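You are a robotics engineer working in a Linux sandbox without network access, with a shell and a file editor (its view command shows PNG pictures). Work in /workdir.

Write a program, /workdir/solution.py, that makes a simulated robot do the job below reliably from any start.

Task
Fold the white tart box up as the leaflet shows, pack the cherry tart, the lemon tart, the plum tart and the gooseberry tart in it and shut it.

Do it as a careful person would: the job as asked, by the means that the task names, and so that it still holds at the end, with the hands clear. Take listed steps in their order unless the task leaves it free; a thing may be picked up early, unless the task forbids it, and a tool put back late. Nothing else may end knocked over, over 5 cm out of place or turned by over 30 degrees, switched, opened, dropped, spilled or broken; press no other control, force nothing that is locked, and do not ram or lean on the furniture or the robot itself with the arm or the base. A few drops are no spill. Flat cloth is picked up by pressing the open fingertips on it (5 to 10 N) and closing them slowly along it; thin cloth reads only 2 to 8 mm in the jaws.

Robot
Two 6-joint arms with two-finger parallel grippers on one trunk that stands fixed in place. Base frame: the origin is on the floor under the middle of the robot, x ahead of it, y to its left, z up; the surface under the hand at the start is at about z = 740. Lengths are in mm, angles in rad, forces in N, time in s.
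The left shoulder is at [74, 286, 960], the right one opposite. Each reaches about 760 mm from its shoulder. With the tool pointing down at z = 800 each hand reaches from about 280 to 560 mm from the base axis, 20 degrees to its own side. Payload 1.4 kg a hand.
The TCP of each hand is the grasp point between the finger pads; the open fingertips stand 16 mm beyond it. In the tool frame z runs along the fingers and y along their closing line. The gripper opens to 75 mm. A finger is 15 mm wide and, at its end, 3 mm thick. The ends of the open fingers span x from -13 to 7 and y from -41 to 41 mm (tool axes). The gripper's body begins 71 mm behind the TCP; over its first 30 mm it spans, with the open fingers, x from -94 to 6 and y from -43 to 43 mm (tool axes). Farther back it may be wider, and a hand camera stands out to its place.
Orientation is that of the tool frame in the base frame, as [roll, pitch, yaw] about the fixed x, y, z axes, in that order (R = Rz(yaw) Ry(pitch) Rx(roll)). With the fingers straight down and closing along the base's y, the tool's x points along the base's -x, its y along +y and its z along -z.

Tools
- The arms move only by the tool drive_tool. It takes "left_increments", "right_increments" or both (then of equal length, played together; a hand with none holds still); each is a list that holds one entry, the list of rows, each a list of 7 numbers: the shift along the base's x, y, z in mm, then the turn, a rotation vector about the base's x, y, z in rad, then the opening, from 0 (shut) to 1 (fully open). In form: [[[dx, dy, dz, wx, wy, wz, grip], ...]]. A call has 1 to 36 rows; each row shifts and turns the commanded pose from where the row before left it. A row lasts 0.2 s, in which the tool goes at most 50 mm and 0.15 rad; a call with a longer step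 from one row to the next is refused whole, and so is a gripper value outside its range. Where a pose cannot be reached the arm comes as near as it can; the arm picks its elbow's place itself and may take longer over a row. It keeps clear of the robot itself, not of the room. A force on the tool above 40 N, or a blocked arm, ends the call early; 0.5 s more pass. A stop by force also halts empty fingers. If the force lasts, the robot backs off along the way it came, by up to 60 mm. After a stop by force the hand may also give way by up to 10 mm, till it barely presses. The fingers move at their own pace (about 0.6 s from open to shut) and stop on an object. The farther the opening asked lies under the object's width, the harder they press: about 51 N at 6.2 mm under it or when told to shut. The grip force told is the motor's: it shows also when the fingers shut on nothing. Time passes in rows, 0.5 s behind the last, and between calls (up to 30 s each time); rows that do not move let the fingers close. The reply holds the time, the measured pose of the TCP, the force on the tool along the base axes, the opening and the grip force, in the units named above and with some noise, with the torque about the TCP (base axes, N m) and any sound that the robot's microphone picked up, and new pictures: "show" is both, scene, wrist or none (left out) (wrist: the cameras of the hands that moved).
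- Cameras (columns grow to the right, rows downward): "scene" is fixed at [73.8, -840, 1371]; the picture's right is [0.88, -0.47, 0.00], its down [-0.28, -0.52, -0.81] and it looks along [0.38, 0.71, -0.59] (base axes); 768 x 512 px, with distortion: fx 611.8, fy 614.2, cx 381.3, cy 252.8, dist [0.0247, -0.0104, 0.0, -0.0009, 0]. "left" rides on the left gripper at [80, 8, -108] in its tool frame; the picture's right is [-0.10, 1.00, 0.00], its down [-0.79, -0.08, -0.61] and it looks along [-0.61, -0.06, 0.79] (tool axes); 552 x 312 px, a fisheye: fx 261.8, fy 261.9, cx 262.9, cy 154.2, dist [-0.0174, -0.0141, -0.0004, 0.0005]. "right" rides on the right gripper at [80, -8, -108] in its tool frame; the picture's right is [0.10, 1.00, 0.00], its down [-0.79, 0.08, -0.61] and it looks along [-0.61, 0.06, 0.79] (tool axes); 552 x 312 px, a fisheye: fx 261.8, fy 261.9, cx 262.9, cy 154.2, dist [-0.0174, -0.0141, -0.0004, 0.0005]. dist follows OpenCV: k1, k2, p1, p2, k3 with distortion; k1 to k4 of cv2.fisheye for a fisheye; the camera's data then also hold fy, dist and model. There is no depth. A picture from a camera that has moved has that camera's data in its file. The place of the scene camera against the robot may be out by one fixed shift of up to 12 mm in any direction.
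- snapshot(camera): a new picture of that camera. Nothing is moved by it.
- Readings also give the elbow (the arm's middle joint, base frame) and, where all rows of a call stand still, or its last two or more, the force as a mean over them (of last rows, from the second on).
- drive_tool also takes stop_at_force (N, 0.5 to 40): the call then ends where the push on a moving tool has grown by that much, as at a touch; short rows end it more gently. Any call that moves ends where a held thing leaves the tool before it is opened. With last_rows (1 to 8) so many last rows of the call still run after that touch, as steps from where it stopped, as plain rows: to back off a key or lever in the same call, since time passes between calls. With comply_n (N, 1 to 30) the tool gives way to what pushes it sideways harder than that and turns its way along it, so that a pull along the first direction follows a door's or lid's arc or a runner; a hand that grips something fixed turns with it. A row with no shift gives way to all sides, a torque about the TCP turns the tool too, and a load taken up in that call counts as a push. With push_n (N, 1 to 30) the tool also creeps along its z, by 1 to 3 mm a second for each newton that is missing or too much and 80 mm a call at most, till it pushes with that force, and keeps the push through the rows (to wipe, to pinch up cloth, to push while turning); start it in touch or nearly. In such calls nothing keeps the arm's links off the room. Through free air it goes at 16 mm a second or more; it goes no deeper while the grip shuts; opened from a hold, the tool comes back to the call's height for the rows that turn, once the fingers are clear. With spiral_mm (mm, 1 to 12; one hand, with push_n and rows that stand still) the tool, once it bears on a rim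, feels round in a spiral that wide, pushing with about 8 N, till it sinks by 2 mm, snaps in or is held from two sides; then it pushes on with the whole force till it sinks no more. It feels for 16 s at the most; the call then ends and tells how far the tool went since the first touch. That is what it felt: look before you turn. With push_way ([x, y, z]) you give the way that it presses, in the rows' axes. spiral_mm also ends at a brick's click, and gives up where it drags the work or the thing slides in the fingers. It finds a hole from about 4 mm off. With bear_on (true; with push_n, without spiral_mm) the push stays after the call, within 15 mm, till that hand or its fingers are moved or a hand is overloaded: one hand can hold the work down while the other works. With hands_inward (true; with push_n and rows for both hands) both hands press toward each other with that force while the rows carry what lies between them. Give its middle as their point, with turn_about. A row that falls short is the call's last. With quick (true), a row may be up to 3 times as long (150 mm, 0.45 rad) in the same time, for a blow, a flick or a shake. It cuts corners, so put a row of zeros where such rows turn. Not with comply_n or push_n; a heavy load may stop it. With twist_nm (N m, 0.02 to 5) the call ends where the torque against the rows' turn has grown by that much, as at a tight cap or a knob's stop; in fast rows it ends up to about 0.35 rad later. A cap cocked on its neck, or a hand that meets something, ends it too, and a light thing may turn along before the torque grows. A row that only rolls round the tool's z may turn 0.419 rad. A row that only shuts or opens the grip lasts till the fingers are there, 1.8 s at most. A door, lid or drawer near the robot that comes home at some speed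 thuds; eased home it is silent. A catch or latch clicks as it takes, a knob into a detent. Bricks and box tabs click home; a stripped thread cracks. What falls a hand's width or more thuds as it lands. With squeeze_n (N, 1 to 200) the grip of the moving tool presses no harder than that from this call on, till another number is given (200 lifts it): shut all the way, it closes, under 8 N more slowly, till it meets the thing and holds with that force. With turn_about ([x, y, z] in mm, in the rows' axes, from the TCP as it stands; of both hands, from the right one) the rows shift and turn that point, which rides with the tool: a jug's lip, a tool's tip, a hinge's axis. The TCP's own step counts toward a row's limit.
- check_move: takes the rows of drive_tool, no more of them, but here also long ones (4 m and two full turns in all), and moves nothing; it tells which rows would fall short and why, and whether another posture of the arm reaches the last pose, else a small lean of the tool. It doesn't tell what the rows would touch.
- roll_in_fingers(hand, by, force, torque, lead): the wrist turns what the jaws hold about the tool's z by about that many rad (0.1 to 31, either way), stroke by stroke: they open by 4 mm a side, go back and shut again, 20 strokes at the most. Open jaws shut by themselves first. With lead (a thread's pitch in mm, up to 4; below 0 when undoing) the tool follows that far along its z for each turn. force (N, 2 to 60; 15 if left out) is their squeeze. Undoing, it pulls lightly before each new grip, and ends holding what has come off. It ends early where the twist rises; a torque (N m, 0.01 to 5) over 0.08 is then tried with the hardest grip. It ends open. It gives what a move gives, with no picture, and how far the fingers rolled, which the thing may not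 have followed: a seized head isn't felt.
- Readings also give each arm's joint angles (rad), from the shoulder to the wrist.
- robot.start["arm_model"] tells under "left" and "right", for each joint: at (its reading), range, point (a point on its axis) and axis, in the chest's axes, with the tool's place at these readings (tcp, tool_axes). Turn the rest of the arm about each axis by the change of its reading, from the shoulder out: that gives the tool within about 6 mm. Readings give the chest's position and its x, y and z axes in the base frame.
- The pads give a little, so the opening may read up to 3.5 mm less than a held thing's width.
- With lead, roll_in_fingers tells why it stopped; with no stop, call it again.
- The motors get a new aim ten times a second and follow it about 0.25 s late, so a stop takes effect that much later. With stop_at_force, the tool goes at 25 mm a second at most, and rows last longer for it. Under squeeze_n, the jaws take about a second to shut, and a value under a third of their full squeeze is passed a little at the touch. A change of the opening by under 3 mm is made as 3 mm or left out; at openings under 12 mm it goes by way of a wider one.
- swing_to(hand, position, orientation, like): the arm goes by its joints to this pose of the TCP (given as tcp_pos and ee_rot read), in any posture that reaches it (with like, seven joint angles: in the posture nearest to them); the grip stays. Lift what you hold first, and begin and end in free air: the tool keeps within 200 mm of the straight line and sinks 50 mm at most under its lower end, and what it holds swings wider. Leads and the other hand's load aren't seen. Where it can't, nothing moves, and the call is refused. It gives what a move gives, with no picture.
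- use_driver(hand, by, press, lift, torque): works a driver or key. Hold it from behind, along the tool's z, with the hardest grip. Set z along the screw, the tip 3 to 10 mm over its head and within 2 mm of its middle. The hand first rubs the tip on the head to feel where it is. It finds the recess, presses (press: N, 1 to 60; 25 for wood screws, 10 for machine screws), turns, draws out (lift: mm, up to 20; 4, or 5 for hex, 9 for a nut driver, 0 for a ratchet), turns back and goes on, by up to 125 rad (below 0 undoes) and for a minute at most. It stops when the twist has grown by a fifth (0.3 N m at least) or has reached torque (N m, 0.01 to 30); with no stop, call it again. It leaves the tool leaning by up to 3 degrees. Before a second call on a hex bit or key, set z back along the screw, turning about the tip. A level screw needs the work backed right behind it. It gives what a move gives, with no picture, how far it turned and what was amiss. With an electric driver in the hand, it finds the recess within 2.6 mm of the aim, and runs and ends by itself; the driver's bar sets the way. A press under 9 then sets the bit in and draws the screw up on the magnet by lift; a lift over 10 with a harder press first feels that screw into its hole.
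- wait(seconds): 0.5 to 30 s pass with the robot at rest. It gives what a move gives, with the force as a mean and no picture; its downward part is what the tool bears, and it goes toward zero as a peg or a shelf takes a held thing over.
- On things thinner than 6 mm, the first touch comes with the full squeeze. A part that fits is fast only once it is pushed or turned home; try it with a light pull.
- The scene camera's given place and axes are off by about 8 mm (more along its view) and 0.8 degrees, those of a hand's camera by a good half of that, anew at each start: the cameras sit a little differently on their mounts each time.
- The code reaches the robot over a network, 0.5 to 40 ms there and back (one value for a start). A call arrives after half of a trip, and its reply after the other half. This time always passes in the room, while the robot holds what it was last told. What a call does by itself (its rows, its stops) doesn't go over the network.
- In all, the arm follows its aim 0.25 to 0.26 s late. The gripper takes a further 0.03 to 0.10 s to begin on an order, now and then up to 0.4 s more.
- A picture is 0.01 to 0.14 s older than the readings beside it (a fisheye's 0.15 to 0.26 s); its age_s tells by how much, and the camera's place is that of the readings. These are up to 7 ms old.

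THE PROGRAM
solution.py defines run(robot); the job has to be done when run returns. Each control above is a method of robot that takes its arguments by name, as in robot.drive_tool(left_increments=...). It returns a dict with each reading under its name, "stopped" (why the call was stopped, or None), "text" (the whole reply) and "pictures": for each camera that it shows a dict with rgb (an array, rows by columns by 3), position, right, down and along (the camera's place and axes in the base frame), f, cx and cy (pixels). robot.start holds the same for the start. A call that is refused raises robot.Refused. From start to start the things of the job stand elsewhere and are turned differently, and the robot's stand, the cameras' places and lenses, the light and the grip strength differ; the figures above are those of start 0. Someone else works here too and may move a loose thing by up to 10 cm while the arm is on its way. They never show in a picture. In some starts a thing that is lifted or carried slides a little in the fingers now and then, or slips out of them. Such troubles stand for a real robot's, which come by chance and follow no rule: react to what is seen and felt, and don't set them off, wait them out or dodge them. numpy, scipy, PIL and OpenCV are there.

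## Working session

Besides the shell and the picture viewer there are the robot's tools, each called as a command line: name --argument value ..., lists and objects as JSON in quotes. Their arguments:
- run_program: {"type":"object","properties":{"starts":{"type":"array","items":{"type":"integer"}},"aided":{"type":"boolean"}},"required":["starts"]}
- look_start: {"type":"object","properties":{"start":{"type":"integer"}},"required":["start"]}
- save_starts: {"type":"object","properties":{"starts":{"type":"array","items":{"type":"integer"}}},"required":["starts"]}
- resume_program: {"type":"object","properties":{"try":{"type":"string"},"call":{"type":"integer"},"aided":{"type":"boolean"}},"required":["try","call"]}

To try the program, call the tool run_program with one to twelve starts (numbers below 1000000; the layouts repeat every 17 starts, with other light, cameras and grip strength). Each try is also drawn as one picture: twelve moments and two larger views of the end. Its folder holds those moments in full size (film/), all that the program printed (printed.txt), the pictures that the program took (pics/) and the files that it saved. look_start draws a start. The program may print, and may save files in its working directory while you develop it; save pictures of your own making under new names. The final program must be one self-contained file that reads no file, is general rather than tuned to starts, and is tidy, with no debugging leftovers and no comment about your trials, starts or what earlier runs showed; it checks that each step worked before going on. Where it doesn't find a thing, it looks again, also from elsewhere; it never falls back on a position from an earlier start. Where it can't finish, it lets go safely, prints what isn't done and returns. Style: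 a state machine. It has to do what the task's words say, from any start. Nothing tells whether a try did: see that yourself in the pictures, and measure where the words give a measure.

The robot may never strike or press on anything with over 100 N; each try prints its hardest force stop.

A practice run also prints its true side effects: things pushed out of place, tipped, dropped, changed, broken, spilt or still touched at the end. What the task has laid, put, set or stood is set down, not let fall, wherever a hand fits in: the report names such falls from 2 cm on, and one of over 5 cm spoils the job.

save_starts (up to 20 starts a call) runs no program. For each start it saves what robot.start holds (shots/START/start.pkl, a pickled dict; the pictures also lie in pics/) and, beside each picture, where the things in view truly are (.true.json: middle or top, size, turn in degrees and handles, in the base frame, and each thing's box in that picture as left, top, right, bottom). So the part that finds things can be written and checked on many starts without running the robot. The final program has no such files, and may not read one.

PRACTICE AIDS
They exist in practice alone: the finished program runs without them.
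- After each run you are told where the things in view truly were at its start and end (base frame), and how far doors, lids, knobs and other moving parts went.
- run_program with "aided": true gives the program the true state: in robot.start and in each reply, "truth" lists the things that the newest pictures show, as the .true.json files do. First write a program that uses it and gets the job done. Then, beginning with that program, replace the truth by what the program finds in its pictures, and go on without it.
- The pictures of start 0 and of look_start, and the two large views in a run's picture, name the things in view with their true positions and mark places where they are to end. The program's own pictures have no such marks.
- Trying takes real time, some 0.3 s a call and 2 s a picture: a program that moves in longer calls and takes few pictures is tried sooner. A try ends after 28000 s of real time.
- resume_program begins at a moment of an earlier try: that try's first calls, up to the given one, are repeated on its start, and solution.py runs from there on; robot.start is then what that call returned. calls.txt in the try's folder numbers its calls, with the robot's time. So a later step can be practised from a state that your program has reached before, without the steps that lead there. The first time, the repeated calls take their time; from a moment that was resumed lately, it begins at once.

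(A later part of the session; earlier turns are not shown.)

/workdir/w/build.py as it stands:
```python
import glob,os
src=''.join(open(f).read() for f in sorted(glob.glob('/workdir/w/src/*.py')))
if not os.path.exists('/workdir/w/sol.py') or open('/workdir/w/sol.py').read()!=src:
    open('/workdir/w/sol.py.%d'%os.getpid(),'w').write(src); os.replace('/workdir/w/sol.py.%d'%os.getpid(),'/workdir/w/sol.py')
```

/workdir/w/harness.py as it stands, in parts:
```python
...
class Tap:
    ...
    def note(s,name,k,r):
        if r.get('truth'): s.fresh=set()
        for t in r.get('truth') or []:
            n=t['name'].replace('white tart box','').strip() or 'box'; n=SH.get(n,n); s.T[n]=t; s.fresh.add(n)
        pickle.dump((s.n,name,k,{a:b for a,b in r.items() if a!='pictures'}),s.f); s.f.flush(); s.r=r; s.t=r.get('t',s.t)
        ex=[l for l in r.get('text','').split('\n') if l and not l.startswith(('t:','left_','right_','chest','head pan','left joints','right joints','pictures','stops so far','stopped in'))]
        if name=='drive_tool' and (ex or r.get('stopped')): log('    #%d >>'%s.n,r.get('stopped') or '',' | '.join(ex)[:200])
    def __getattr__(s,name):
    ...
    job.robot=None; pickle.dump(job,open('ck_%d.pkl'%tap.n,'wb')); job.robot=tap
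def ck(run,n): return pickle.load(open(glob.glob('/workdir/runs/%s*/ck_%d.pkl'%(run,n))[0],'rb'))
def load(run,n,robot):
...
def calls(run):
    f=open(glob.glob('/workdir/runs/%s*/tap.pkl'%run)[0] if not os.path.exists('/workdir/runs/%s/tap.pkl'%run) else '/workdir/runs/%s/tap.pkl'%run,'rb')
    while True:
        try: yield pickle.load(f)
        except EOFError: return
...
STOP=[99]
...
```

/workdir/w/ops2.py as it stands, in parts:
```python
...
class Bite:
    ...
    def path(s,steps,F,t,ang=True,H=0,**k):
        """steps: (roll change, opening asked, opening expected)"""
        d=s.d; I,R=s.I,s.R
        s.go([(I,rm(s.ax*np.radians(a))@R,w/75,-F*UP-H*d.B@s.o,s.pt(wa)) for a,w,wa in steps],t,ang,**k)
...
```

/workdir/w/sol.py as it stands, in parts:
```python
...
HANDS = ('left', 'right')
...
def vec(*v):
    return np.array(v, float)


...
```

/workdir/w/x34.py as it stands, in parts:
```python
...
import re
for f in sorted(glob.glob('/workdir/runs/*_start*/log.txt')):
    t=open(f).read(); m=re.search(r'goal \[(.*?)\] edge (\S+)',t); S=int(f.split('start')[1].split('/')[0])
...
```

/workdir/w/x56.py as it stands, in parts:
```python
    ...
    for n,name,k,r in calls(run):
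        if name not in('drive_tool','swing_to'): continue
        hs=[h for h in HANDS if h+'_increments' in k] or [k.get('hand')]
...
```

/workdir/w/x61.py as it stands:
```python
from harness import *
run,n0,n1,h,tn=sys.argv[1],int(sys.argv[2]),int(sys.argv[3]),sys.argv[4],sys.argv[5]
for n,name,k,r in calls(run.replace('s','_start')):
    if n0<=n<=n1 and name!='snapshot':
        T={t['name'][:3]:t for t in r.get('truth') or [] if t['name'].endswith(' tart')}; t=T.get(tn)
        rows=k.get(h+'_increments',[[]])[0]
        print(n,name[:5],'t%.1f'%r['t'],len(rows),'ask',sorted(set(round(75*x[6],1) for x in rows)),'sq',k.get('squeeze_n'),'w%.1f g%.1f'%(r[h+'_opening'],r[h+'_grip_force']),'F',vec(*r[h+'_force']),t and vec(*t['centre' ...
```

```bash
cd /workdir/w; export OMP_NUM_THREADS=1 OPENBLAS_NUM_THREADS=1; grep -h "^OPEN, TART_GAP\|^CARD_SQUEEZE" src_old*/*.py; ls ../runs | sed 's/_start.*//' | uniq -c | tail -50 | awk '{printf "%s:%s ",$2,$1}'; echo; ls ../runs/120_start212 | grep -v "^ck_\|^look_" | head -20; cat > x62.py <<'E'
from harness import *
import collections
for d in sorted(glob.glob('/workdir/runs/*')):
    if not os.path.exists(d+'/tap.pkl'): continue
    run=os.path.basename(d); out=[]; prev={h:75 for h in HANDS}
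    try:
      for n,name,k,r in calls(run):
        if name!='drive_tool': continue
        for h in HANDS:
            if h+'_increments' in k:
                ask=75*k[h+'_increments'][0][-1][6]
                if k.get('squeeze_n',200)<12 and prev[h]>54 and ask<50 and r[h+'_opening']>30: out.append('%d:%.0f/%g>%.1f/%.1f%s'%(n,ask,k['squeeze_n'],r[h+'_opening'],r[h+'_grip_force'],'!'*bool(r.get('stopped'))))
                prev[h]=ask
    except Exception as e: pass
    if out: print(run.replace('_start','s'),' '.join(out))
E
python x62.py > o2.txt 2>&1; wc o2.txt; head -40 o2.txt | cut -c1-200
```

```text
OPEN, TART_GAP, AJAR = 75.0, 43.0, 30.0
CARD_SQUEEZE, TART_SQUEEZE = 28, 3
CARD_SQUEEZE, TART_SQUEEZE = 28, 3
CARD_SQUEEZE, TART_SQUEEZE = 28, 3
CARD_SQUEEZE, TART_SQUEEZE = 28, 3
CARD_SQUEEZE, TART_SQUEEZE = 28, 3
OPEN, TART_GAP, AJAR = 75.0, 43.0, 30.0
CARD_SQUEEZE, TART_SQUEEZE = 28, 3
071:1 072:1 073:1 074:1 075:1 076:1 077:1 078:4 079:4 080:12 081:1 082:1 083:1 084:1 085:1 086:1 087:12 088:1 089:1 090:1 091:1 092:12 093:12 094:1 095:1 096:1 097:1 098:12 099:1 100:1 101:1 102:2 103:12 104:1 105:1 106:1 107:1 108:1 109:1 110:1 111:12 112:12 113:1 114:10 115:1 116:1 117:1 118:1 119:12 120:12 
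calls.txt
film
film.png
log.txt
pics
printed.txt
solution.py
tap.pkl
  134  1107 18348 o2.txt
045s14 17:0/10>66.3/13.6 41:0/10>68.9/14.4 65:0/10>71.2/13.3 89:0/10>67.9/14.3 113:0/10>69.2/6.7 141:0/10>73.6/10.6 166:0/10>69.7/10.7 191:0/10>73.8/12.6
050s14 70:24/10>38.0/1.3!
051s14 96:36/10>37.4/0.0 231:30/10>31.5/0.1 269:30/10>30.7/0.0 348:31/10>30.4/0.2
052s14 76:23/10>43.7/8.3 123:31/10>32.8/2.5 156:31/10>30.9/4.3 165:32/10>33.3/3.8
070s14 497:20/10>36.9/18.9
075s14 586:43/10>40.8/0.1 597:42/10>42.6/0.1
079s11 76:19/10>44.4/6.2
079s14 85:16/10>42.6/8.9 113:0/4>45.2/3.8
079s9 107:0/4>44.9/2.4 438:15/10>36.3/1.5! 525:42/10>40.2/0.1 532:42/10>41.3/0.0 598:0/4>44.9/3.3 634:0/4>44.1/3.7 671:0/4>44.9/2.3 707:0/4>44.9/7.9
080s1 106:0/4>45.5/3.1 669:39/10>38.8/0.0 739:0/4>43.5/5.8 777:0/4>43.8/6.7 816:0/4>44.5/4.7 852:0/4>45.2/2.7
080s10 77:16/10>44.9/6.6 606:16/10>39.8/4.0 652:43/10>40.8/0.0 660:44/10>42.8/0.0 670:38/10>36.4/0.1
080s12 81:19/10>30.4/0.1 98:0/4>45.2/3.3 127:0/4>44.5/4.8
080s15 489:42/10>41.4/0.1 499:42/10>41.1/0.1 567:0/4>42.9/5.2 606:0/4>43.1/4.6 640:0/4>44.0/4.1 669:0/4>44.0/3.2 699:0/4>45.1/2.9 727:0/4>45.1/3.1 754:0/4>45.1/2.8 784:0/4>45.1/2.6 816:0/4>44.0/3.6 84
080s16 107:0/4>42.9/6.1 528:0/4>44.5/4.1
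080s2 87:0/4>44.7/5.8 119:0/4>44.3/5.9
080s3 93:0/4>43.2/4.1 510:42/10>39.1/0.1 520:44/10>42.8/0.1 530:39/10>37.7/0.1 598:0/4>44.9/2.3 637:0/4>45.6/2.8 676:0/4>45.2/3.1 714:0/4>43.9/7.5
080s4 165:28/10>30.4/0.0 188:0/4>43.5/5.6 216:0/4>45.5/4.0 617:41/10>41.6/0.1 678:0/4>46.7/3.0 707:0/4>46.2/3.2 746:0/4>45.5/3.6 781:0/4>45.5/3.0 814:0/4>45.1/4.2 851:0/4>46.5/3.9
080s5 91:19/10>47.9/0.0! 119:0/4>46.6/3.1
080s6 93:0/4>45.0/3.0
087s17 501:43/10>41.4/2.1 511:42/10>40.9/1.4 583:0/4>43.9/5.4 621:0/4>44.7/4.3 660:0/4>46.6/2.8 697:0/4>45.1/3.4
087s19 111:0/4>44.8/5.3 142:0/4>46.8/3.4 675:42/10>40.8/0.0 685:42/10>40.4/0.1 757:0/4>46.4/2.6 793:0/4>46.4/3.2 839:0/4>45.6/3.3 879:0/4>46.8/2.5
087s20 96:0/4>43.2/4.8 531:42/10>40.5/0.0 541:39/10>36.9/0.1 611:0/4>45.0/2.9 648:0/4>44.1/4.0 683:0/4>45.3/2.8 722:0/4>45.3/2.6 755:0/4>45.3/3.1
087s22 119:0/4>44.2/4.9 496:17/10>36.2/6.7! 534:16/10>41.2/6.8 579:42/10>41.8/0.1 678:0/4>45.5/3.1 715:0/4>46.2/3.2 751:0/4>45.2/3.7 787:0/4>44.2/4.6 820:0/4>46.0/3.0 854:0/4>45.8/3.4 887:0/4>45.0/4.1
087s23 110:0/4>46.8/3.0 670:42/10>40.6/0.0 741:0/4>44.3/4.2 780:0/4>42.5/6.4 818:0/4>46.5/2.6 853:0/4>45.3/2.7
087s24 102:0/4>73.0/6.9 604:17/10>35.2/10.4! 715:42/10>41.4/0.1
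087s25 111:0/4>43.7/5.6 142:0/4>46.4/3.2 223:19/10>46.4/7.4 622:43/10>41.3/0.1 632:39/10>38.6/0.0 703:0/4>44.5/5.1 742:0/4>44.5/4.9 782:0/4>46.4/3.4 821:0/4>42.1/7.7
087s27 94:18/10>41.6/9.8
087s29 96:0/4>41.5/5.7 127:0/4>43.3/3.9 808:15/10>44.9/5.8 854:43/10>41.9/0.0 864:39/10>38.2/0.1 934:0/4>44.8/2.9 971:0/4>44.1/3.0 1013:0/4>44.1/4.1 1065:0/4>44.2/3.2 1096:0/4>45.3/3.1 1135:0/4>43.2/5
087s30 546:39/10>38.9/0.0 614:0/4>45.4/4.0 661:0/4>43.5/6.2 703:0/4>44.3/4.5 742:0/4>44.3/4.7
087s32 492:43/10>42.8/0.0 567:0/4>45.3/3.9 606:0/4>45.3/4.0 648:0/4>45.6/4.7 686:0/4>45.3/3.9
087s33 101:0/4>45.2/3.7 541:42/10>40.8/0.0 551:42/10>40.4/0.0 627:0/4>45.2/4.1 666:0/4>44.4/4.9 704:0/4>45.6/3.3 739:0/4>45.2/3.3
092s18 110:0/4>41.2/6.6 676:42/10>40.3/0.2 683:44/10>43.2/0.0 754:0/4>43.6/5.5 792:0/4>45.4/3.1 831:0/4>44.1/3.2 869:0/4>45.4/3.2
092s21 202:35/10>36.6/0.0 212:31/10>30.6/0.0 230:0/4>45.8/3.4 261:0/4>45.3/15.4 650:16/10>44.4/7.0 695:43/10>40.7/0.0 764:0/4>45.5/3.5 797:0/4>45.1/3.1 833:0/4>44.2/4.8
092s26 103:0/4>44.0/4.2 642:39/10>36.8/0.0 652:42/10>40.8/0.0 662:39/10>37.6/0.0 738:0/4>44.4/3.4 775:0/4>43.6/7.0 813:0/4>44.0/3.3 851:0/4>44.0/3.8
092s28 134:16/10>40.2/2.1! 457:16/10>31.8/0.0!
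092s31 104:0/4>45.4/3.1 491:16/10>35.9/2.5! 530:15/10>39.3/7.4 575:42/10>40.9/0.1 582:42/10>42.2/0.1 653:0/4>43.9/7.4 691:0/4>43.1/5.0 727:0/4>45.4/2.5 766:0/4>45.0/3.4
092s37 100:0/4>45.1/2.6 567:42/10>40.2/0.0 574:42/10>42.7/0.0 648:0/4>45.1/3.2 685:0/4>42.3/4.6 718:0/4>45.1/3.1 757:0/4>42.3/6.1
092s39 96:20/10>41.8/11.9 138:0/4>44.1/3.9 215:19/10>39.5/2.1! 561:16/10>35.5/0.2! 638:39/10>36.3/0.0 648:44/10>43.5/0.2 719:0/4>43.1/4.1 757:0/4>43.1/5.9 793:0/4>43.1/4.4 828:0/4>46.5/2.1
092s41 111:0/4>44.3/4.7 483:16/10>35.6/1.6! 521:17/10>36.7/7.0 563:42/10>41.0/0.0 570:44/10>43.2/0.0 637:0/4>45.4/3.5 673:0/4>45.1/3.4 712:0/4>44.8/4.6 747:0/4>45.6/3.3
092s44 467:16/10>36.3/10.2 509:42/10>40.3/0.0 516:42/10>41.4/0.1 611:0/4>46.6/2.9 710:0/4>43.3/5.2 749:0/4>42.9/6.2 787:0/4>45.5/3.2 826:0/4>43.3/5.5
```

```bash
cd /workdir/w; export OMP_NUM_THREADS=1 OPENBLAS_NUM_THREADS=1; python - <<'E'
import re,collections,numpy as np
G=collections.defaultdict(list)
for l in open('o2.txt'):
    run=l.split()[0]
    for m in re.finditer(r'(\d+):(\d+)/([\d.]+)>([\d.]+)/([\d.]+)(!?)',l):
        if float(m[3])<5: G[(m[2],m[3])].append((float(m[4]),float(m[5]),bool(m[6]),run,m[1]))
for k,v in G.items():
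    a=np.array([x[:3] for x in v]); print(k,len(v),'runs',sorted(set(x[3][:3] for x in v)),'w',np.percentile(a[:,0],[0,5,25,50,75,100]).round(1),'g',np.percentile(a[:,1],[0,25,50,75,95,100]).round(1),'stopped',a[:,2].sum())
    print('   high',[(x[3],x[4],x[0],x[1]) for x in v if x[1]>6][:14])
E
grep -n "def pick_up" -A32 src_old8/f_steps.py | grep -n "squeeze\|opening" ; grep -n "holding" src_old8/a_arm.py src_old9/a_arm.py; python x61.py 119s215 700 735 right goo | head -5; python x56.py 119 > o1.txt; grep -c . o1.txt; cut -c1-200 o1.txt | awk 'length>75'
```

```text
('0', '4') 243 runs ['079', '080', '087', '092', '093', '097'] w [41.2 42.5 44.  45.  45.3 73. ] g [ 1.8  3.   3.6  4.7  6.4 15.4] stopped 0.0
   high [('079s9', '707', 44.9, 7.9), ('080s1', '777', 43.8, 6.7), ('080s16', '107', 42.9, 6.1), ('080s3', '714', 43.9, 7.5), ('087s23', '780', 42.5, 6.4), ('087s24', '102', 73.0, 6.9), ('087s25', '821', 42.1, 7.7), ('087s30', '661', 43.5, 6.2), ('092s18', '110', 41.2, 6.6), ('092s21', '261', 45.3, 15.4), ('092s26', '775', 43.6, 7.0), ('092s31', '653', 43.9, 7.4), ('092s37', '757', 42.3, 6.1), ('092s44', '749', 42.9, 6.2)]
('0', '2') 10 runs ['097'] w [46.4 46.4 46.4 47.  47.7 48.2] g [0.8 1.5 1.8 2.4 2.9 3. ] stopped 0.0
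   high []
('0', '3') 274 runs ['097', '098', '099', '100', '101', '103', '111', '112'] w [35.2 43.3 44.7 46.4 47.2 51.3] g [ 1.5  2.3  2.8  3.8  5.5 15.9] stopped 0.0
   high [('098s16', '111', 43.4, 6.1), ('099s24', '853', 43.6, 6.6), ('103s103', '749', 45.4, 13.5), ('103s104', '828', 41.2, 15.9), ('103s105', '919', 44.2, 8.3), ('103s109', '129', 45.4, 14.1)]
('0', '2.5') 10 runs ['097'] w [41.4 41.8 44.2 45.  45.9 47.1] g [1.6 2.1 2.6 3.1 4.7 4.9] stopped 0.0
   high []
('43', '3') 73 runs ['113', '115', '116', '117', '118', '119'] w [40.8 43.1 44.  46.2 46.7 47.9] g [0.  2.3 2.9 4.  5.3 6.7] stopped 4.0
   high [('119s211', '777', 43.7, 6.7), ('119s214', '686', 40.8, 6.1)]
('45', '3') 68 runs ['120'] w [41.5 43.9 45.  46.2 46.9 48. ] g [ 0.2  2.3  2.8  3.4  5.7 14.8] stopped 30.0
   high [('120s216', '63', 43.1, 6.2), ('120s226', '118', 46.1, 10.2), ('120s226', '805', 44.7, 6.7), ('120s228', '751', 46.2, 14.8)]
19:366-            self.follow({hand: [arm.here()._replace(opening=0)] * 12}, squeeze_n=TART_SQUEEZE)
22:369-            self.follow({hand: [arm.here()._replace(opening=take.down.opening)] * 4 + [take.near]})
src_old8/a_arm.py:104:        self.holding = None
src_old8/a_arm.py:199:        """The way point that the arm is holding."""
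src_old8/a_arm.py:215:        self.aim, self.force, self.asked = aim, way.force, 0 if self.holding else way.opening
src_old9/a_arm.py:104:        self.holding = None
src_old9/a_arm.py:199:        """The way point that the arm is holding."""
src_old9/a_arm.py:215:        self.aim, self.force, self.asked = aim, way.force, TART_GAP if self.holding else way.opening
701 drive t1549.5 0 ask [] sq None w75.1 g0.1 F [0.8 0.2 0.4] [ 121.3  -12.8 -227. ] 0 
702 drive t1552.5 0 ask [] sq None w75.1 g0.1 F [ 0.8 -0.1  0.7] [ 121.3  -12.8 -227. ] 0 
703 drive t1553.4 0 ask [] sq 200 w75.1 g0.1 F [ 0.4 -0.5  0.2] [ 121.4  -12.8 -227. ] 0 
704 drive t1554.2 1 ask [75.0] sq None w75.1 g0.0 F [ 0.7 -0.1  0.2] [ 121.4  -12.8 -227. ] 0 
705 drive t1556.9 11 ask [75.0] sq None w75.1 g0.1 F [-0.7  0.9  0. ] [  22.2   -3.6 -111.1] 0 
58
119s210 103 r plu  [0 w43.4 g5.3 dz-7 t0] [1 w43.3 g5.4 dz-6 t0] [2 w43.3 g4.8 dz-10 t1] [3 w43.3 g5.1 dz-10 t1] [5 w43.3 g4.5 dz-10 t1] [6 w43.3 g5.5 dz-9 t1] [7 w43.3 g5.0 dz-9 t1] [8 w43.3 g5.4 dz-
119s211 105 r plu  [0 w44.3 g4.4 dz-11 t0] [1 w44.3 g4.4 dz-12 t0] [2 w44.3 g4.0 dz-12 t0] [3 w44.3 g5.1 dz-12 t0] [5 w44.3 g4.4 dz-12 t0] [6 w44.3 g4.3 dz-12 t0] [7 w44.3 g4.4 dz-12 t1] [8 w44.3 g4.6
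119s211 665 l lem  [0 w43.6 g4.9 dz-7 t0] [1 w43.6 g4.5 dz-7 t1] [2 w43.6 g4.9 dz-8 t2] [3 w43.6 g4.7 dz-8 t2] [5 w43.6 g4.4 dz-8 t1] [6 w43.6 g4.1 dz-8 t0] [7 w43.6 g4.0 dz-7 t1] [8 w43.6 g4.7 dz-8 t
119s211 740 r plu  [0 w44.5 g4.1 dz-12 t0] [1 w44.5 g4.1 dz-12 t0] [4 w44.5 g3.9 dz-14 t2] [6 w44.5 g4.4 dz-15 t2] [7 w44.5 g3.7 dz-14 t2] [9 w44.5 g4.0 dz-14 t2] [10 w44.5 g4.1 dz-15 t2] [11 w44.5 g4
119s211 777 l che  [0 w43.7 g6.7 dz-7 t0] [1 w43.6 g5.7 dz-7 t0] [2 w43.6 g5.0 dz-10 t1] [3 w43.6 g4.9 dz-10 t1] [5 w43.6 g5.2 dz-10 t1] [6 w43.6 g4.9 dz-10 t1] [7 w43.6 g5.3 dz-10 t1] [8 w43.6 g5.0 d
119s212 109 l lem  [0 w44.2 g3.9 dz-14 t0] [1 w44.2 g3.7 dz-14 t1] [8 w44.2 g3.8 dz-9 t1] [10 w44.2 g4.0 dz-10 t1] [11 w44.2 g3.7 dz-10 t1]
119s212 140 r goo  [0 w42.8 g4.8 dz-9 t0] [1 w42.8 g4.7 dz-9 t1] [2 w42.8 g5.3 dz-10 t0] [3 w42.8 g5.1 dz-10 t0] [5 w42.8 g5.4 dz-10 t0] [6 w42.8 g4.8 dz-10 t0] [7 w42.8 g5.3 dz-9 t0] [8 w42.8 g4.4 dz
119s212 648 r goo  [0 w44.2 g4.0 dz-10 t0] [1 w44.2 g4.1 dz-10 t0] [14 w43.9 g3.9 dz-12 t1] [15 w44.2 g4.1 dz-11 t0]
119s212 723 r plu  [0 w44.2 g4.0 dz-11 t0] [1 w44.2 g3.7 dz-11 t0] [3 w44.2 g4.1 dz-13 t1] [4 w44.2 g3.9 dz-13 t1] [6 w44.2 g3.7 dz-12 t1] [7 w44.2 g3.9 dz-11 t1] [8 w44.2 g4.1 dz-12 t1] [9 w44.2 g4.2
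119s213 815 r plu  [0 w46.4 g3.1 dz-14 t0] [2 w46.4 g2.4 dz-27 t6] [3 w46.4 g3.1 dz-17 t2]
119s214 686 r goo  [0 w40.8 g6.1 dz-9 t0] [1 w40.8 g6.1 dz-10 t1] [2 w44.0 g0.1 dz-48 t0]
119s214 732 r goo  [0 w42.4 g4.5 dz-9 t0] [1 w42.4 g4.6 dz-10 t0] [2 w42.4 g5.1 dz-9 t0] [3 w42.4 g4.9 dz-9 t0] [5 w42.4 g4.8 dz-9 t0] [6 w42.4 g4.8 dz-9 t0] [7 w42.4 g5.0 dz-9 t0] [8 w42.4 g4.6 dz-8 
119s214 762 r goo  [0 w43.5 g3.7 dz-10 t1] [1 w43.5 g4.0 dz-10 t1] [5 w43.5 g3.7 dz-11 t2] [6 w43.5 g4.2 dz-10 t2] [8 w43.5 g3.9 dz-10 t2] [9 w43.5 g3.8 dz-11 t2] [10 w43.5 g3.9 dz-10 t2] [11 w43.5 g3
119s214 800 l lem  [0 w43.5 g4.5 dz-20 t0] [1 w43.5 g5.0 dz-21 t0] [2 w43.5 g3.9 dz-17 t0] [3 w43.5 g5.0 dz-17 t0] [5 w43.5 g4.5 dz-18 t0] [6 w43.5 g4.5 dz-16 t1] [7 w43.5 g4.7 dz-15 t1] [8 w43.5 g4.4
119s214 835 r plu  [0 w42.9 g5.4 dz-11 t0] [1 w42.9 g4.3 dz-11 t1] [2 w42.9 g4.5 dz-14 t6] [3 w42.9 g4.4 dz-13 t1] [4 w42.9 g5.1 dz-13 t1] [6 w42.9 g4.8 dz-12 t1] [7 w42.9 g4.4 dz-12 t1] [8 w42.9 g5.1
119s214 868 l che  [0 w43.5 g3.9 dz-12 t0] [1 w43.5 g4.3 dz-12 t0] [2 w43.5 g4.3 dz-17 t0] [3 w43.5 g4.7 dz-17 t0] [5 w43.5 g4.4 dz-18 t0] [6 w43.5 g4.6 dz-15 t1] [7 w43.5 g4.6 dz-15 t0] [8 w43.5 g4.8
119s215 670 r plu  [0 w43.2 g5.3 dz-7 t0] [1 w43.2 g5.9 dz-7 t1] [2 w43.2 g5.2 dz-8 t3] [3 w43.2 g5.3 dz-7 t1] [4 w43.2 g4.7 dz-7 t1] [6 w43.2 g5.5 dz-8 t1] [7 w43.2 g5.2 dz-7 t1] [8 w43.2 g5.2 dz-7 t
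119s215 717 r goo  [0 w47.6 g2.0 dz-10 t0] [10 w43.9 g7.4 dz-25 t1] [11 w43.2 g4.4 dz-23 t0] [12 w43.2 g5.0 dz-22 t0] [13 w43.5 g5.7 dz-18 t0] [14 w43.2 g4.5 dz-16 t0] [15 w43.2 g1.3 dz-6 t0]
119s217 637 l che  [0 w44.0 g4.0 dz-11 t0] [1 w44.0 g4.0 dz-12 t0] [2 w44.0 g4.0 dz-11 t1] [3 w44.0 g3.9 dz-11 t1] [6 w44.0 g3.9 dz-10 t1] [7 w44.0 g4.1 dz-10 t1] [8 w44.0 g4.5 dz-10 t1] [9 w44.0 g3.9
119s217 671 r goo  [0 w44.2 g4.4 dz-10 t0] [1 w44.2 g3.7 dz-10 t0] [2 w44.2 g3.5 dz-14 t0] [6 w44.2 g4.2 dz-14 t1] [8 w44.2 g3.7 dz-14 t1] [9 w44.2 g4.1 dz-14 t2] [10 w44.2 g3.9 dz-13 t1] [12 w44.2 g3
119s217 713 r plu  [0 w44.0 g3.6 dz-11 t0] [1 w44.0 g4.1 dz-12 t0] [2 w44.0 g3.7 dz-15 t9] [3 w44.0 g3.9 dz-16 t2] [4 w44.0 g4.0 dz-16 t3] [6 w44.0 g4.2 dz-16 t2] [7 w44.0 g3.9 dz-15 t1] [8 w44.0 g4.3
119s217 752 l lem  [0 w43.4 g4.5 dz-10 t0] [1 w43.4 g4.4 dz-10 t0] [2 w43.4 g4.6 dz-10 t1] [3 w43.4 g4.3 dz-10 t1] [5 w43.4 g4.2 dz-10 t1] [6 w43.4 g4.2 dz-9 t1] [7 w43.4 g3.9 dz-10 t1] [8 w43.4 g4.1 
119s218 706 l lem  [0 w43.9 g3.5 dz-8 t0] [1 w43.9 g3.7 dz-9 t1] [3 w43.9 g4.0 dz-9 t1] [6 w43.9 g3.8 dz-8 t1] [8 w43.9 g3.7 dz-9 t0] [11 w43.9 g3.7 dz-9 t1] [12 w43.9 g3.7 dz-9 t1] [14 w43.9 g4.1 dz-
119s218 739 l che  [0 w43.9 g3.0 dz-12 t0] [1 w43.9 g3.8 dz-12 t1] [2 w43.9 g4.3 dz-13 t2] [3 w43.9 g3.9 dz-13 t2] [7 w43.9 g4.1 dz-12 t1] [8 w43.8 g4.2 dz-13 t1] [9 w43.8 g4.0 dz-13 t1] [10 w43.9 g4.
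119s219 588 r plu  [0 w44.2 g4.4 dz-14 t0] [1 w44.2 g3.9 dz-14 t0] [2 w44.2 g4.0 dz-18 t1] [3 w44.2 g4.3 dz-18 t1] [5 w44.2 g4.5 dz-18 t1] [6 w44.2 g4.3 dz-18 t1] [8 w44.2 g3.7 dz-18 t1] [9 w44.2 g4.3
119s219 661 l lem  [0 w43.7 g4.5 dz-12 t0] [1 w43.7 g4.3 dz-11 t0] [2 w43.7 g3.8 dz-14 t2] [3 w43.7 g4.5 dz-13 t2] [5 w43.7 g4.5 dz-13 t1] [6 w43.7 g4.2 dz-12 t0] [7 w43.7 g4.4 dz-12 t1] [8 w43.7 g4.3
119s220 97 r plu  [0 w44.2 g3.4 dz-13 t0] [1 w44.2 g4.2 dz-13 t0] [2 w44.2 g4.0 dz-14 t0] [3 w44.2 g4.1 dz-14 t0] [5 w44.2 g3.9 dz-14 t0] [7 w44.2 g3.9 dz-14 t0] [11 w44.2 g3.7 dz-13 t0]
119s220 628 r goo  [0 w47.2 g2.0 dz-10 t0] [1 w42.9 g5.3 dz-21 t0] [2 w42.9 g5.7 dz-20 t0] [3 w42.9 g5.2 dz-20 t3] [4 w42.9 g4.8 dz-21 t0] [5 w42.9 g5.1 dz-19 t1] [7 w42.9 g4.8 dz-19 t1] [8 w42.9 g5.1
119s220 703 r plu  [0 w46.5 g2.7 dz-11 t0] [2 w45.9 g2.5 dz-16 t5] [8 w46.2 g3.1 dz-20 t3] [13 w45.9 g2.5 dz-14 t0]
```

```bash
cd /workdir/w; export OMP_NUM_THREADS=1 OPENBLAS_NUM_THREADS=1; cat > x63.py <<'E'
from harness import *
for pre in sys.argv[1:]:
  for d in sorted(glob.glob('/workdir/runs/%s*'%pre)):
    if not os.path.exists(d+'/tap.pkl'): continue
    run=os.path.basename(d); cur=None
    for n,name,k,r in calls(run):
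        if name not in('drive_tool','swing_to'): continue
        hs=[h for h in HANDS if h+'_increments' in k] or [k.get('hand')]
        T={t['name'][:3]:t for t in r.get('truth') or [] if t['name'].endswith(' tart')}
        for h in hs:
            ask=75*k[h+'_increments'][0][-1][6] if h+'_increments' in k else None
            if cur is None and k.get('squeeze_n')==3 and ask is not None and ask<46 and T:
                tn=min(T,key=lambda t:np.linalg.norm(vec(*T[t]['centre'])-r[h+'_tcp_pos'])); cur=[h,tn,n,[]]
            if cur and cur[0]==h:
                if ask is not None and ask>50:
                    L=cur[3]; o=''; last=None; c=0
                    for e in L:
                        if last is None or abs(e[1]-last[1])>0.7 or e[2]>6.3 or e[5]:
                            o+=' [%d w%.1f g%.1f dz%s t%s%s]'%(e[0]-cur[2],e[1],e[2],'?' if e[3] is None else '%.0f'%e[3],e[4],' STOP'*e[5]); last=e; c+=1+e[5]+(e[2]>6.3)
                    if c>1: print(run.replace('_start','s'),cur[2],cur[0][0],cur[1],o[:230])
                    cur=None
                else:
                    t=T.get(cur[1]); cur[3].append((n,r[h+'_opening'],r[h+'_grip_force'],t and t['centre'][2]-r[h+'_tcp_pos'][2],t and t.get('tilt'),bool(r.get('stopped'))))
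E
python x63.py 098 103 111 112 113 115 116 117 118 119
```

```text
098s10 700 r plu  [0 w43.6 g4.1 dz-10 t0] [2 w18.8 g0.0 dz-39 t0 STOP] [3 w0.0 g37.8 dz-39 t0] [4 w0.0 g37.8 dz-39 t0] [5 w0.0 g37.8 dz-39 t0] [6 w0.0 g37.9 dz-39 t0] [7 w0.0 g37.5 dz-39 t0]
098s10 738 r plu  [0 w47.4 g1.6 dz-10 t0] [1 w44.2 g4.4 dz-10 t1]
098s16 874 l lem  [0 w50.1 g2.5 dz-9 t0] [1 w47.7 g2.2 dz-13 t1] [14 w46.2 g3.4 dz-12 t0]
098s21 733 l lem  [0 w44.4 g3.8 dz-5 t0] [2 w14.3 g0.1 dz-32 t0 STOP] [3 w0.0 g2.8 dz-32 t0]
098s24 786 r plu  [0 w46.6 g2.1 dz-7 t1] [2 w16.5 g0.1 dz-107 t180 STOP] [3 w0.0 g21.3 dz-107 t180] [4 w0.0 g20.2 dz-107 t180] [5 w0.0 g20.4 dz-107 t180] [6 w0.0 g21.5 dz-107 t180] [7 w0.0 g21.3 dz-107 t180]
098s28 732 r goo  [0 w43.5 g5.7 dz-8 t0] [1 w36.8 g8.5 dz-10 t0] [2 w38.0 g6.9 dz-11 t9] [3 w38.0 g7.3 dz-11 t0] [4 w38.0 g7.1 dz-10 t0] [6 w38.0 g6.9 dz-10 t0] [7 w38.0 g7.3 dz-9 t0] [8 w38.0 g7.1 dz-10 t0] [9 w38.0 g7.1 dz-10 t0] [10 w38.0 g6.5 
098s29 65 r plu  [0 w45.1 g2.7 dz-8 t0] [2 w33.5 g0.0 dz-38 t0 STOP] [3 w11.6 g0.1 dz-38 t0] [4 w0.0 g43.8 dz-38 t0] [5 w0.0 g44.1 dz-38 t0] [6 w0.0 g43.9 dz-38 t0] [7 w0.0 g44.3 dz-38 t0]
098s45 787 r goo  [0 w46.5 g1.9 dz-9 t0] [2 w18.0 g0.1 dz-37 t0 STOP] [3 w0.2 g0.1 dz-37 t0]
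103s103 749 l che  [0 w45.4 g13.5 dz-9 t0] [1 w42.4 g4.7 dz-10 t0]
103s104 590 l che  [0 w43.2 g5.5 dz-9 t0] [6 w43.2 g6.4 dz-10 t1] [8 w43.2 g6.5 dz-11 t1]
103s104 660 r plu  [0 w47.6 g2.3 dz-9 t0] [2 w29.2 g0.0 dz-110 t180 STOP] [3 w0.8 g0.0 dz-109 t180] [4 w0.0 g4.9 dz-109 t180]
103s104 828 r plu  [0 w41.2 g15.9 dz-14 t179]
103s105 919 l che  [0 w44.2 g8.3 dz-12 t0]
103s108 761 r plu  [0 w47.6 g2.5 dz-10 t0] [2 w35.1 g0.0 dz-74 t0 STOP] [3 w10.9 g0.0 dz-74 t0] [4 w0.0 g9.1 dz-74 t0] [5 w0.0 g9.4 dz-74 t0] [6 w0.0 g9.0 dz-74 t0] [7 w0.0 g8.9 dz-74 t0]
103s109 129 r plu  [0 w45.4 g14.1 dz-8 t0] [1 w42.6 g5.6 dz-9 t1] [7 w42.6 g6.6 dz-9 t1] [8 w42.6 g6.6 dz-9 t1] [9 w42.6 g6.4 dz-9 t1] [10 w42.6 g6.4 dz-9 t1] [11 w42.6 g6.4 dz-9 t1] [14 w42.6 g6.8 dz-8 t1]
103s110 603 l lem  [0 w43.5 g5.0 dz-19 t0] [2 w34.2 g0.2 dz-46 t0 STOP] [3 w11.0 g0.0 dz-46 t0] [4 w0.0 g26.5 dz-46 t0] [5 w0.0 g26.7 dz-46 t0] [6 w0.0 g26.4 dz-46 t0] [7 w0.0 g26.8 dz-46 t0]
103s110 744 r plu  [0 w46.2 g2.5 dz-10 t0] [2 w43.0 g4.9 dz-28 t3] [15 w43.0 g6.4 dz-14 t0]
103s112 909 l che  [0 w46.4 g2.9 dz-14 t0] [2 w45.2 g4.0 dz-19 t1]
103s113 733 r plu  [0 w51.3 g2.4 dz-5 t0] [8 w39.9 g0.0 dz-70 t0 STOP] [9 w16.0 g0.0 dz-70 t0] [10 w0.0 g39.2 dz-70 t0] [11 w0.0 g39.2 dz-70 t0] [12 w0.0 g39.4 dz-70 t0] [13 w0.0 g39.5 dz-70 t0]
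111s108 789 r goo  [0 w43.3 g5.8 dz-15 t0] [7 w43.3 g6.5 dz-14 t1]
111s115 664 r plu  [0 w47.6 g1.6 dz-11 t0] [1 w45.6 g2.3 dz-14 t0]
111s117 666 r goo  [0 w46.4 g2.0 dz-11 t0] [2 w41.3 g6.4 dz-16 t5] [11 w41.3 g6.4 dz-15 t0]
112s120 698 l che  [0 w43.8 g4.6 dz-13 t0] [2 w17.7 g0.0 dz-112 t0 STOP] [3 w0.0 g39.0 dz-112 t0] [4 w0.0 g39.1 dz-112 t0] [5 w0.0 g39.5 dz-112 t0] [6 w0.0 g39.5 dz-112 t0] [7 w0.0 g39.4 dz-111 t0]
112s123 713 l lem  [0 w47.5 g2.5 dz-10 t0] [2 w20.1 g0.1 dz-38 t0 STOP] [3 w0.0 g7.5 dz-38 t0] [4 w0.0 g7.0 dz-38 t0] [5 w0.0 g7.6 dz-38 t0] [6 w0.0 g7.3 dz-38 t0] [7 w0.0 g7.4 dz-38 t0]
112s126 761 l che  [0 w46.5 g3.1 dz-6 t0] [2 w34.2 g0.0 dz-35 t0 STOP] [3 w11.4 g0.1 dz-35 t0] [4 w0.0 g3.4 dz-35 t0]
112s126 796 l che  [0 w47.6 g2.2 dz-6 t0] [2 w38.0 g6.2 dz-19 t1] [3 w38.0 g6.7 dz-19 t1] [5 w38.0 g6.8 dz-20 t1] [6 w38.0 g7.5 dz-20 t1] [7 w38.0 g6.4 dz-20 t1] [8 w38.0 g6.8 dz-20 t1] [9 w38.0 g6.7 dz-21 t1] [10 w38.4 g6.5 dz-19 t0]
113s126 798 l che  [0 w47.6 g2.1 dz-7 t0] [2 w42.6 g0.0 dz-35 t0 STOP]
118s207 845 r plu  [0 w46.4 g1.5 dz-19 t180] [1 w41.0 g0.0 dz-41 t180 STOP] [3 w44.1 g0.0 dz-33 t180] [4 w41.2 g0.1 dz-33 t180] [7 w44.1 g0.4 dz-33 t180]
119s211 777 l che  [0 w43.7 g6.7 dz-7 t0]
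119s212 140 r goo  [0 w42.8 g4.8 dz-9 t0] [1 w42.8 g4.7 dz-9 t1 STOP]
119s214 686 r goo  [0 w40.8 g6.1 dz-9 t0 STOP] [2 w44.0 g0.1 dz-48 t0]
119s214 732 r goo  [0 w42.4 g4.5 dz-9 t0 STOP]
119s214 762 r goo  [0 w43.5 g3.7 dz-10 t1 STOP]
119s214 835 r plu  [0 w42.9 g5.4 dz-11 t0 STOP]
119s215 717 r goo  [0 w47.6 g2.0 dz-10 t0] [10 w43.9 g7.4 dz-25 t1] [15 w43.2 g1.3 dz-6 t0 STOP]
119s220 628 r goo  [0 w47.2 g2.0 dz-10 t0] [1 w42.9 g5.3 dz-21 t0] [2 w42.9 g5.7 dz-20 t0 STOP]
```

```bash
cd /workdir/w; grep -v "head pan" ../runs/120_start222/log.txt | awk '/fold the far wing/{f=1} f' | cut -c1-190 | head -150
```

```text
#450 t984 fold the far wing
    room 19 far wing(right,-208,0,5,38)
    #457 r q0.84 (393 -5 y5) d(-5 +5 +0.6)
#465 t1015 fold the far wing
    #467 r q0.87 (393 -5 y5) d(-10 +4 +1.1) FW=10/16
    #474 >> stopped in row 14 (right hand): the arm was blocked; the commanded pose is now the measured one 
#479 t1034 fold the far wing
    #481 r q0.77 (389 -1 y3) d(-6 +4 +1.1) FW=34/36
#488 t1077 fold the far wing
    #490 r q0.73 (389 -1 y3) d(-6 +3 +0.5) FW=92/85
#490 t1078 fold the near wing
    room 26 near wing(right,-232,180,5,38)
    #494 r q0.72 (389 -1 y3) d(-4 +3 +0.8) FW=92/86
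#499 t1102 fold the near wing
    #501 r q0.72 (388 -1 y3) d(-5 +3 +1.0) NW=12/12
#506 t1116 fold the near wing
    #508 r q0.79 (388 -1 y3) d(-5 +4 +0.9) NW=36/37
#517 t1160 fold the near wing
    #519 r q0.85 (388 -1 y3) d(-5 +3 +0.9) NW=87/88 FW=92/90
#519 t1161 fold the flap
    room 20 flap(right,0,0,-5,38)
    #523 r q0.87 (388 -1 y3) d(-6 +3 +1.0) NS=89/88
#531 t1186 fold the flap
    #533 r q0.79 (389 2 y3) d(-5 +4 +0.4) fl=14/20 FW=88/89
#540 t1202 fold the flap
    #542 r FAIL0.17 (396 28 y2) d(-12 -22 +1.4) fl=34/58! FW=74/89!
    #542 r q0.79 (396 28 y2) d(-9 +5 +0.7) fl=34/36 NBE=90/89 FW=74/89!
#550 t1219 fold the flap
    #552 r q0.81 (396 29 y2) d(-9 +5 +1.1) fl=40/42 FW=74/89!
#560 t1236 fold the flap
    #562 r q0.83 (396 28 y2) d(-9 +6 +1.1) fl=44/46 NW=87/85 FFE=?/87 FW=74/89!
#562 t1237 crease the back wall
    room 17 (left,20,-70,20,-28,15) (near wing,right,-232,5,47,66)
    #569 l q0.69 (396 28 y2) d(-6 +6 +0.5)
    #579 r q0.65 (396 28 y2) d(-6 +5 +0.5) FFE=90/87
    #590 r q0.62 (397 28 y2) d(-8 +4 +1.2) ri=84/81 in=96/98 ba=?/24 NW=84/80 FW=?/85
#590 t1296 raise the lid
    room 8 (left,45,-70,5,-28,15) (right,5)
    #595 l q0.58 (397 28 y2) d(-6 +5 +0.8)
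    #616 l q0.66/0.65/0.68/0.70 (397 29 y2) d(-6 +7 +0.3) ba=44/41 li=?/23
    #616 count_packed  p(392 -388)d(-4 -0) g(532 -502)d(-0 +0) l(662 295)d(-0 +9) c(410 308)d(-6 +7)
#616 t1366 pack the tarts
    room 16 (lemon,left,0,30,75) (lemon,left,-43,30,64)
    #620 spot_tart  p(392 -388)d(-4 -0) g(532 -502)d(-0 +0) c(410 308)d(-6 +7) l(658 298)d(-4 +12)
    #623 spot_tart  p(392 -388)d(-4 -0) g(532 -502)d(-0 +0) c(410 308)d(-6 +7) l(656 298)d(-7 +12)
#628 t1378 pack the tarts
    room 20 (lemon,left,0,30,75) (lemon,left,-43,30,64)
    #632 spot_tart  p(392 -388)d(-4 -0) g(532 -502)d(-0 +0) c(410 308)d(-6 +7) l(656 296)d(-6 +10)
    #637 spot_tart  p(392 -388)d(-4 -0) g(532 -502)d(-0 +0) c(410 308)d(-6 +7) l(654 294)d(-9 +8)
    carry (273 247 48) (150 30 48) (115 10 96) (33 -38 96)
    #647 l q0.57 (397 29 y2) d(-4 +6 +0.6) li=14/20
    grip [-3.  0.  0.] w47.6
    #662 l q0.71 (397 29 y2) d(-4 +7 +0.6) FW=?/81
    #662 count_packed  p(392 -388)d(-4 -0) g(532 -502)d(-0 +0) c(410 308)d(-6 +7) L(430 -4)d(-5 +7)in(37 -42 z12)
#662 t1420 pack the tarts
    room 19 (gooseberry,right,-23,18,75) (gooseberry,right,153,18,64)
    #669 spot_tart  p(392 -388)d(-4 -0) c(410 308)d(-6 +7) g(534 -500)d(+2 +2) L(430 -4)d(-5 +7)in(37 -42 z12)
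    #672 spot_tart  p(392 -388)d(-4 -0) c(410 308)d(-6 +7) g(536 -498)d(+4 +4) L(430 -4)d(-5 +7)in(37 -42 z12)
    carry (120 -541 48) (225 -250 48) (216 -25 48) (141 -9 96) (-33 26 96)
    #683 r FAIL0.44 (397 29 y2) d(-4 +7 +0.6)
    #683 r FAIL0.53 (397 29 y2) d(-4 -3 -3.4)
    UPSET in look < set_down < move_tart < pack
#685 t1461 find the carton again
    #687 >>  left hand out of reach, approached as far as the arm can: row 18 (row 18: the arm would meet the other arm; short by 13.0 mm and 0.017 rad)
    #688 >>  left hand out of reach, approached as far as the arm can: row 1 (row 1: the arm would meet the other arm; short by 23.0 mm and 0.035 rad)
    #689 l q0.76 (397 29 y2) d(-6 +8 +0.9)
#692 t1472 put the tart down
    room 21 (gooseberry,right,153,18,64)
    carry NO ROUTE
    #694 r q0.51 (397 29 y2) d(-6 +7 +1.1)
    grip [-3.  0.  0.] w46.1
    #713 l q0.70 (397 29 y2) d(-6 +8 +0.9)
    #713 count_packed  p(392 -388)d(-4 -0) c(410 308)d(-6 +7) L(429 -3)d(-6 +8)in(37 -42 z12) G(361 63)d(-6 +7)in(-29 28 z12)
#713 t1503 pack the tarts
    room 16 (cherry,left,1,5,75) (cherry,left,-132,5,64)
    #717 spot_tart  p(392 -388)d(-4 -0) c(410 312)d(-8 +10) L(429 -3)d(-6 +8)in(37 -42 z12) G(361 63)d(-6 +7)in(-29 28 z12)
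    #722 spot_tart  p(392 -388)d(-4 -0) c(410 310)d(-7 +10) L(429 -3)d(-6 +8)in(37 -42 z12) G(361 63)d(-6 +7)in(-29 28 z12)
    carry (33 272 48) (-0 150 48) (10 113 96) (33 26 96)
    #730 l q0.58 (397 29 y2) d(-5 +8 +0.8) li=?/16
    grip [-3.  0.  0.] w46.6
    #746 l q0.70 (397 29 y2) d(-5 +8 +0.7)
    #746 count_packed  p(392 -388)d(-4 -0) C(427 66)d(-5 +8)in(36 28 z12) L(430 -3)d(-5 +8)in(37 -42 z12) G(362 63)d(-5 +7)in(-29 28 z12)
#746 t1546 pack the tarts
    room 14 (plum,right,-15,18,75) (plum,right,48,18,64)
    #753 spot_tart  p(396 -382)d(+0 +4) C(427 66)d(-5 +8)in(36 28 z12) L(430 -3)d(-5 +8)in(37 -42 z12) G(362 63)d(-5 +7)in(-29 28 z12)
    #758 spot_tart  p(398 -384)d(+2 +4) C(427 66)d(-5 +8)in(36 28 z12) L(430 -3)d(-5 +8)in(37 -42 z12) G(362 63)d(-5 +7)in(-29 28 z12)
    carry (-14 -420 85) (-150 -250 85) (-150 -90 85) (-115 -74 96) (-33 -38 96)
    #768 r q0.83 (397 29 y2) d(-5 +7 +0.6) FW=74/77
    grip [-3.  0.  0.] w46.6
    #787 l q0.67 (397 29 y2) d(-5 +8 +0.6)
    #787 count_packed  C(427 65)d(-5 +7)in(36 28 z12) L(430 -4)d(-5 +7)in(37 -42 z12) P(365 -5)d(-4 +6)in(-29 -39 z12) G(362 62)d(-5 +6)in(-29 28 z12)
#787 t1620 shut the lid
    #794 r q0.82/0.81/0.82 (397 29 y2) d(-5 +8 +0.6)
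    room 29 (left,90,-25,0) (right,20)
    room 40 (left,5)
    #801 l q0.74 (397 29 y2) d(-5 +7 +0.6)
#836 t1692 shut the lid
    #843 r FAIL0.39/0.17/0.24 (384 124 y2) d(+8 -88 +0.6) li=19/18 fl=74/45!
    #843 r FAIL0.30/0.24/0.30 (384 124 y2) d(-58 -161 -15.4) fl=74/45!
    UPSET in look < shut < advance
#845 t1706 find the carton again
    #850 l q0.83/0.73/0.76 (384 124 y2) d(-2 +5 +0.3) fl=74/72
    #850 r q0.80 (384 124 y2) d(-5 +6 +0.8) li=?/21
#853 t1720 bring the carton within reach
    room 14 (near side,left,15,180,30)
    #857 l FAIL0.49 (384 124 y2) d(-5 +6 +0.8)
    #857 l FAIL0.42 (384 124 y2) d(+5 +6 -3.2)
    UPSET in look < carry_carton < move_carton < advance
#859 t1729 find the carton again
    #864 l q0.79 (384 124 y2) d(-3 +8 +0.9) NW=84/84
    #864 r q0.73 (384 124 y2) d(-5 +8 +0.8)
#867 t1742 bring the carton within reach
    room 14 (near side,left,15,180,30)
    #871 l q0.54 (384 124 y2) d(-5 +7 +0.8)
    #884 l q0.46 (383 14 y-1) d(-5 +6 +1.1)
#884 t1764 shut the lid
    #891 r q0.81/0.78/0.68 (383 14 y-1) d(-4 +6 +1.2) ba=44/34! li=19/31!
    room 30 (left,90,-25,0) (right,20)
    room 40 (left,5)
    #898 l q0.74 (383 14 y-1) d(-4 +5 +1.2) ba=44/34!
#933 t1833 shut the lid
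    #940 r FAIL0.38/0.15/0.06 (391 103 y-2) d(-12 -84 +2.2) li=24/31 fl=83/73! NW=80/83
    #940 r q0.83/0.81/0.40 (391 103 y-2) d(-6 +4 +1.8) ri=83/77 ba=?/44 li=24/27 fl=83/83
    UPSET in look < shut < advance
#942 t1849 bring the carton within reach
    room 14 (near side,left,15,180,30)
    #949 l q0.63 (391 103 y-2) d(-6 +4 +1.5) ri=83/77
    #960 l q0.59 (384 23 y0) d(-5 +4 +1.0) ri=83/77
#960 t1875 shut the lid
    #967 r q0.76/0.73/0.51 (384 23 y0) d(-4 +5 +0.6) ri=83/77 fl=83/55!
    room 30 (left,90,-25,0) (right,20)
    room 40 (left,5)
    #974 l q0.76 (384 23 y0) d(-4 +5 +0.6) ri=83/77
    #998 >> stopped in row 1 (left hand): the force on the tool passed its limit at 43 N (the readings are from after the stop); the commanded pose is now the measured one 
#1009 t1945 shut the lid
    #1016 r q0.74/0.69/0.41 (393 54 y-1) d(-6 +2 -0.2) ri=83/76! fl=86/39!
    room 30 (left,90,-25,0) (right,20)
    room 40 (left,5)
    #1023 l q0.73 (393 54 y-1) d(-6 +5 +0.2) ri=83/76! NW=?/80 FFE=90/84
    #1050 >> stopped in row 1 (left hand): the force on the tool passed its limit at 40 N (the readings are from after the stop); the commanded pose is now the measured one 
#1061 t2018 bring the carton within reach
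    room 14 (near side,left,15,180,30)
    #1068 l FAIL0.24 (407 84 y-1) d(-20 -25 +0.2) ri=83/76!
    #1068 l FAIL0.55 (407 84 y-1) d(+11 +5 -3.8) ri=83/76!
    UPSET in look < carry_carton < move_carton < advance
#1070 t2033 find the carton again
    #1075 l q0.83 (407 84 y-1) d(-5 +10 +1.7) ri=83/76! fl=88/45!
    #1075 r q0.74 (407 84 y-1) d(-7 +10 +1.5) ri=83/74! fl=88/44! FFE=90/85
#1078 t2046 bring the carton within reach
    room 15 (near side,left,15,180,30)
```

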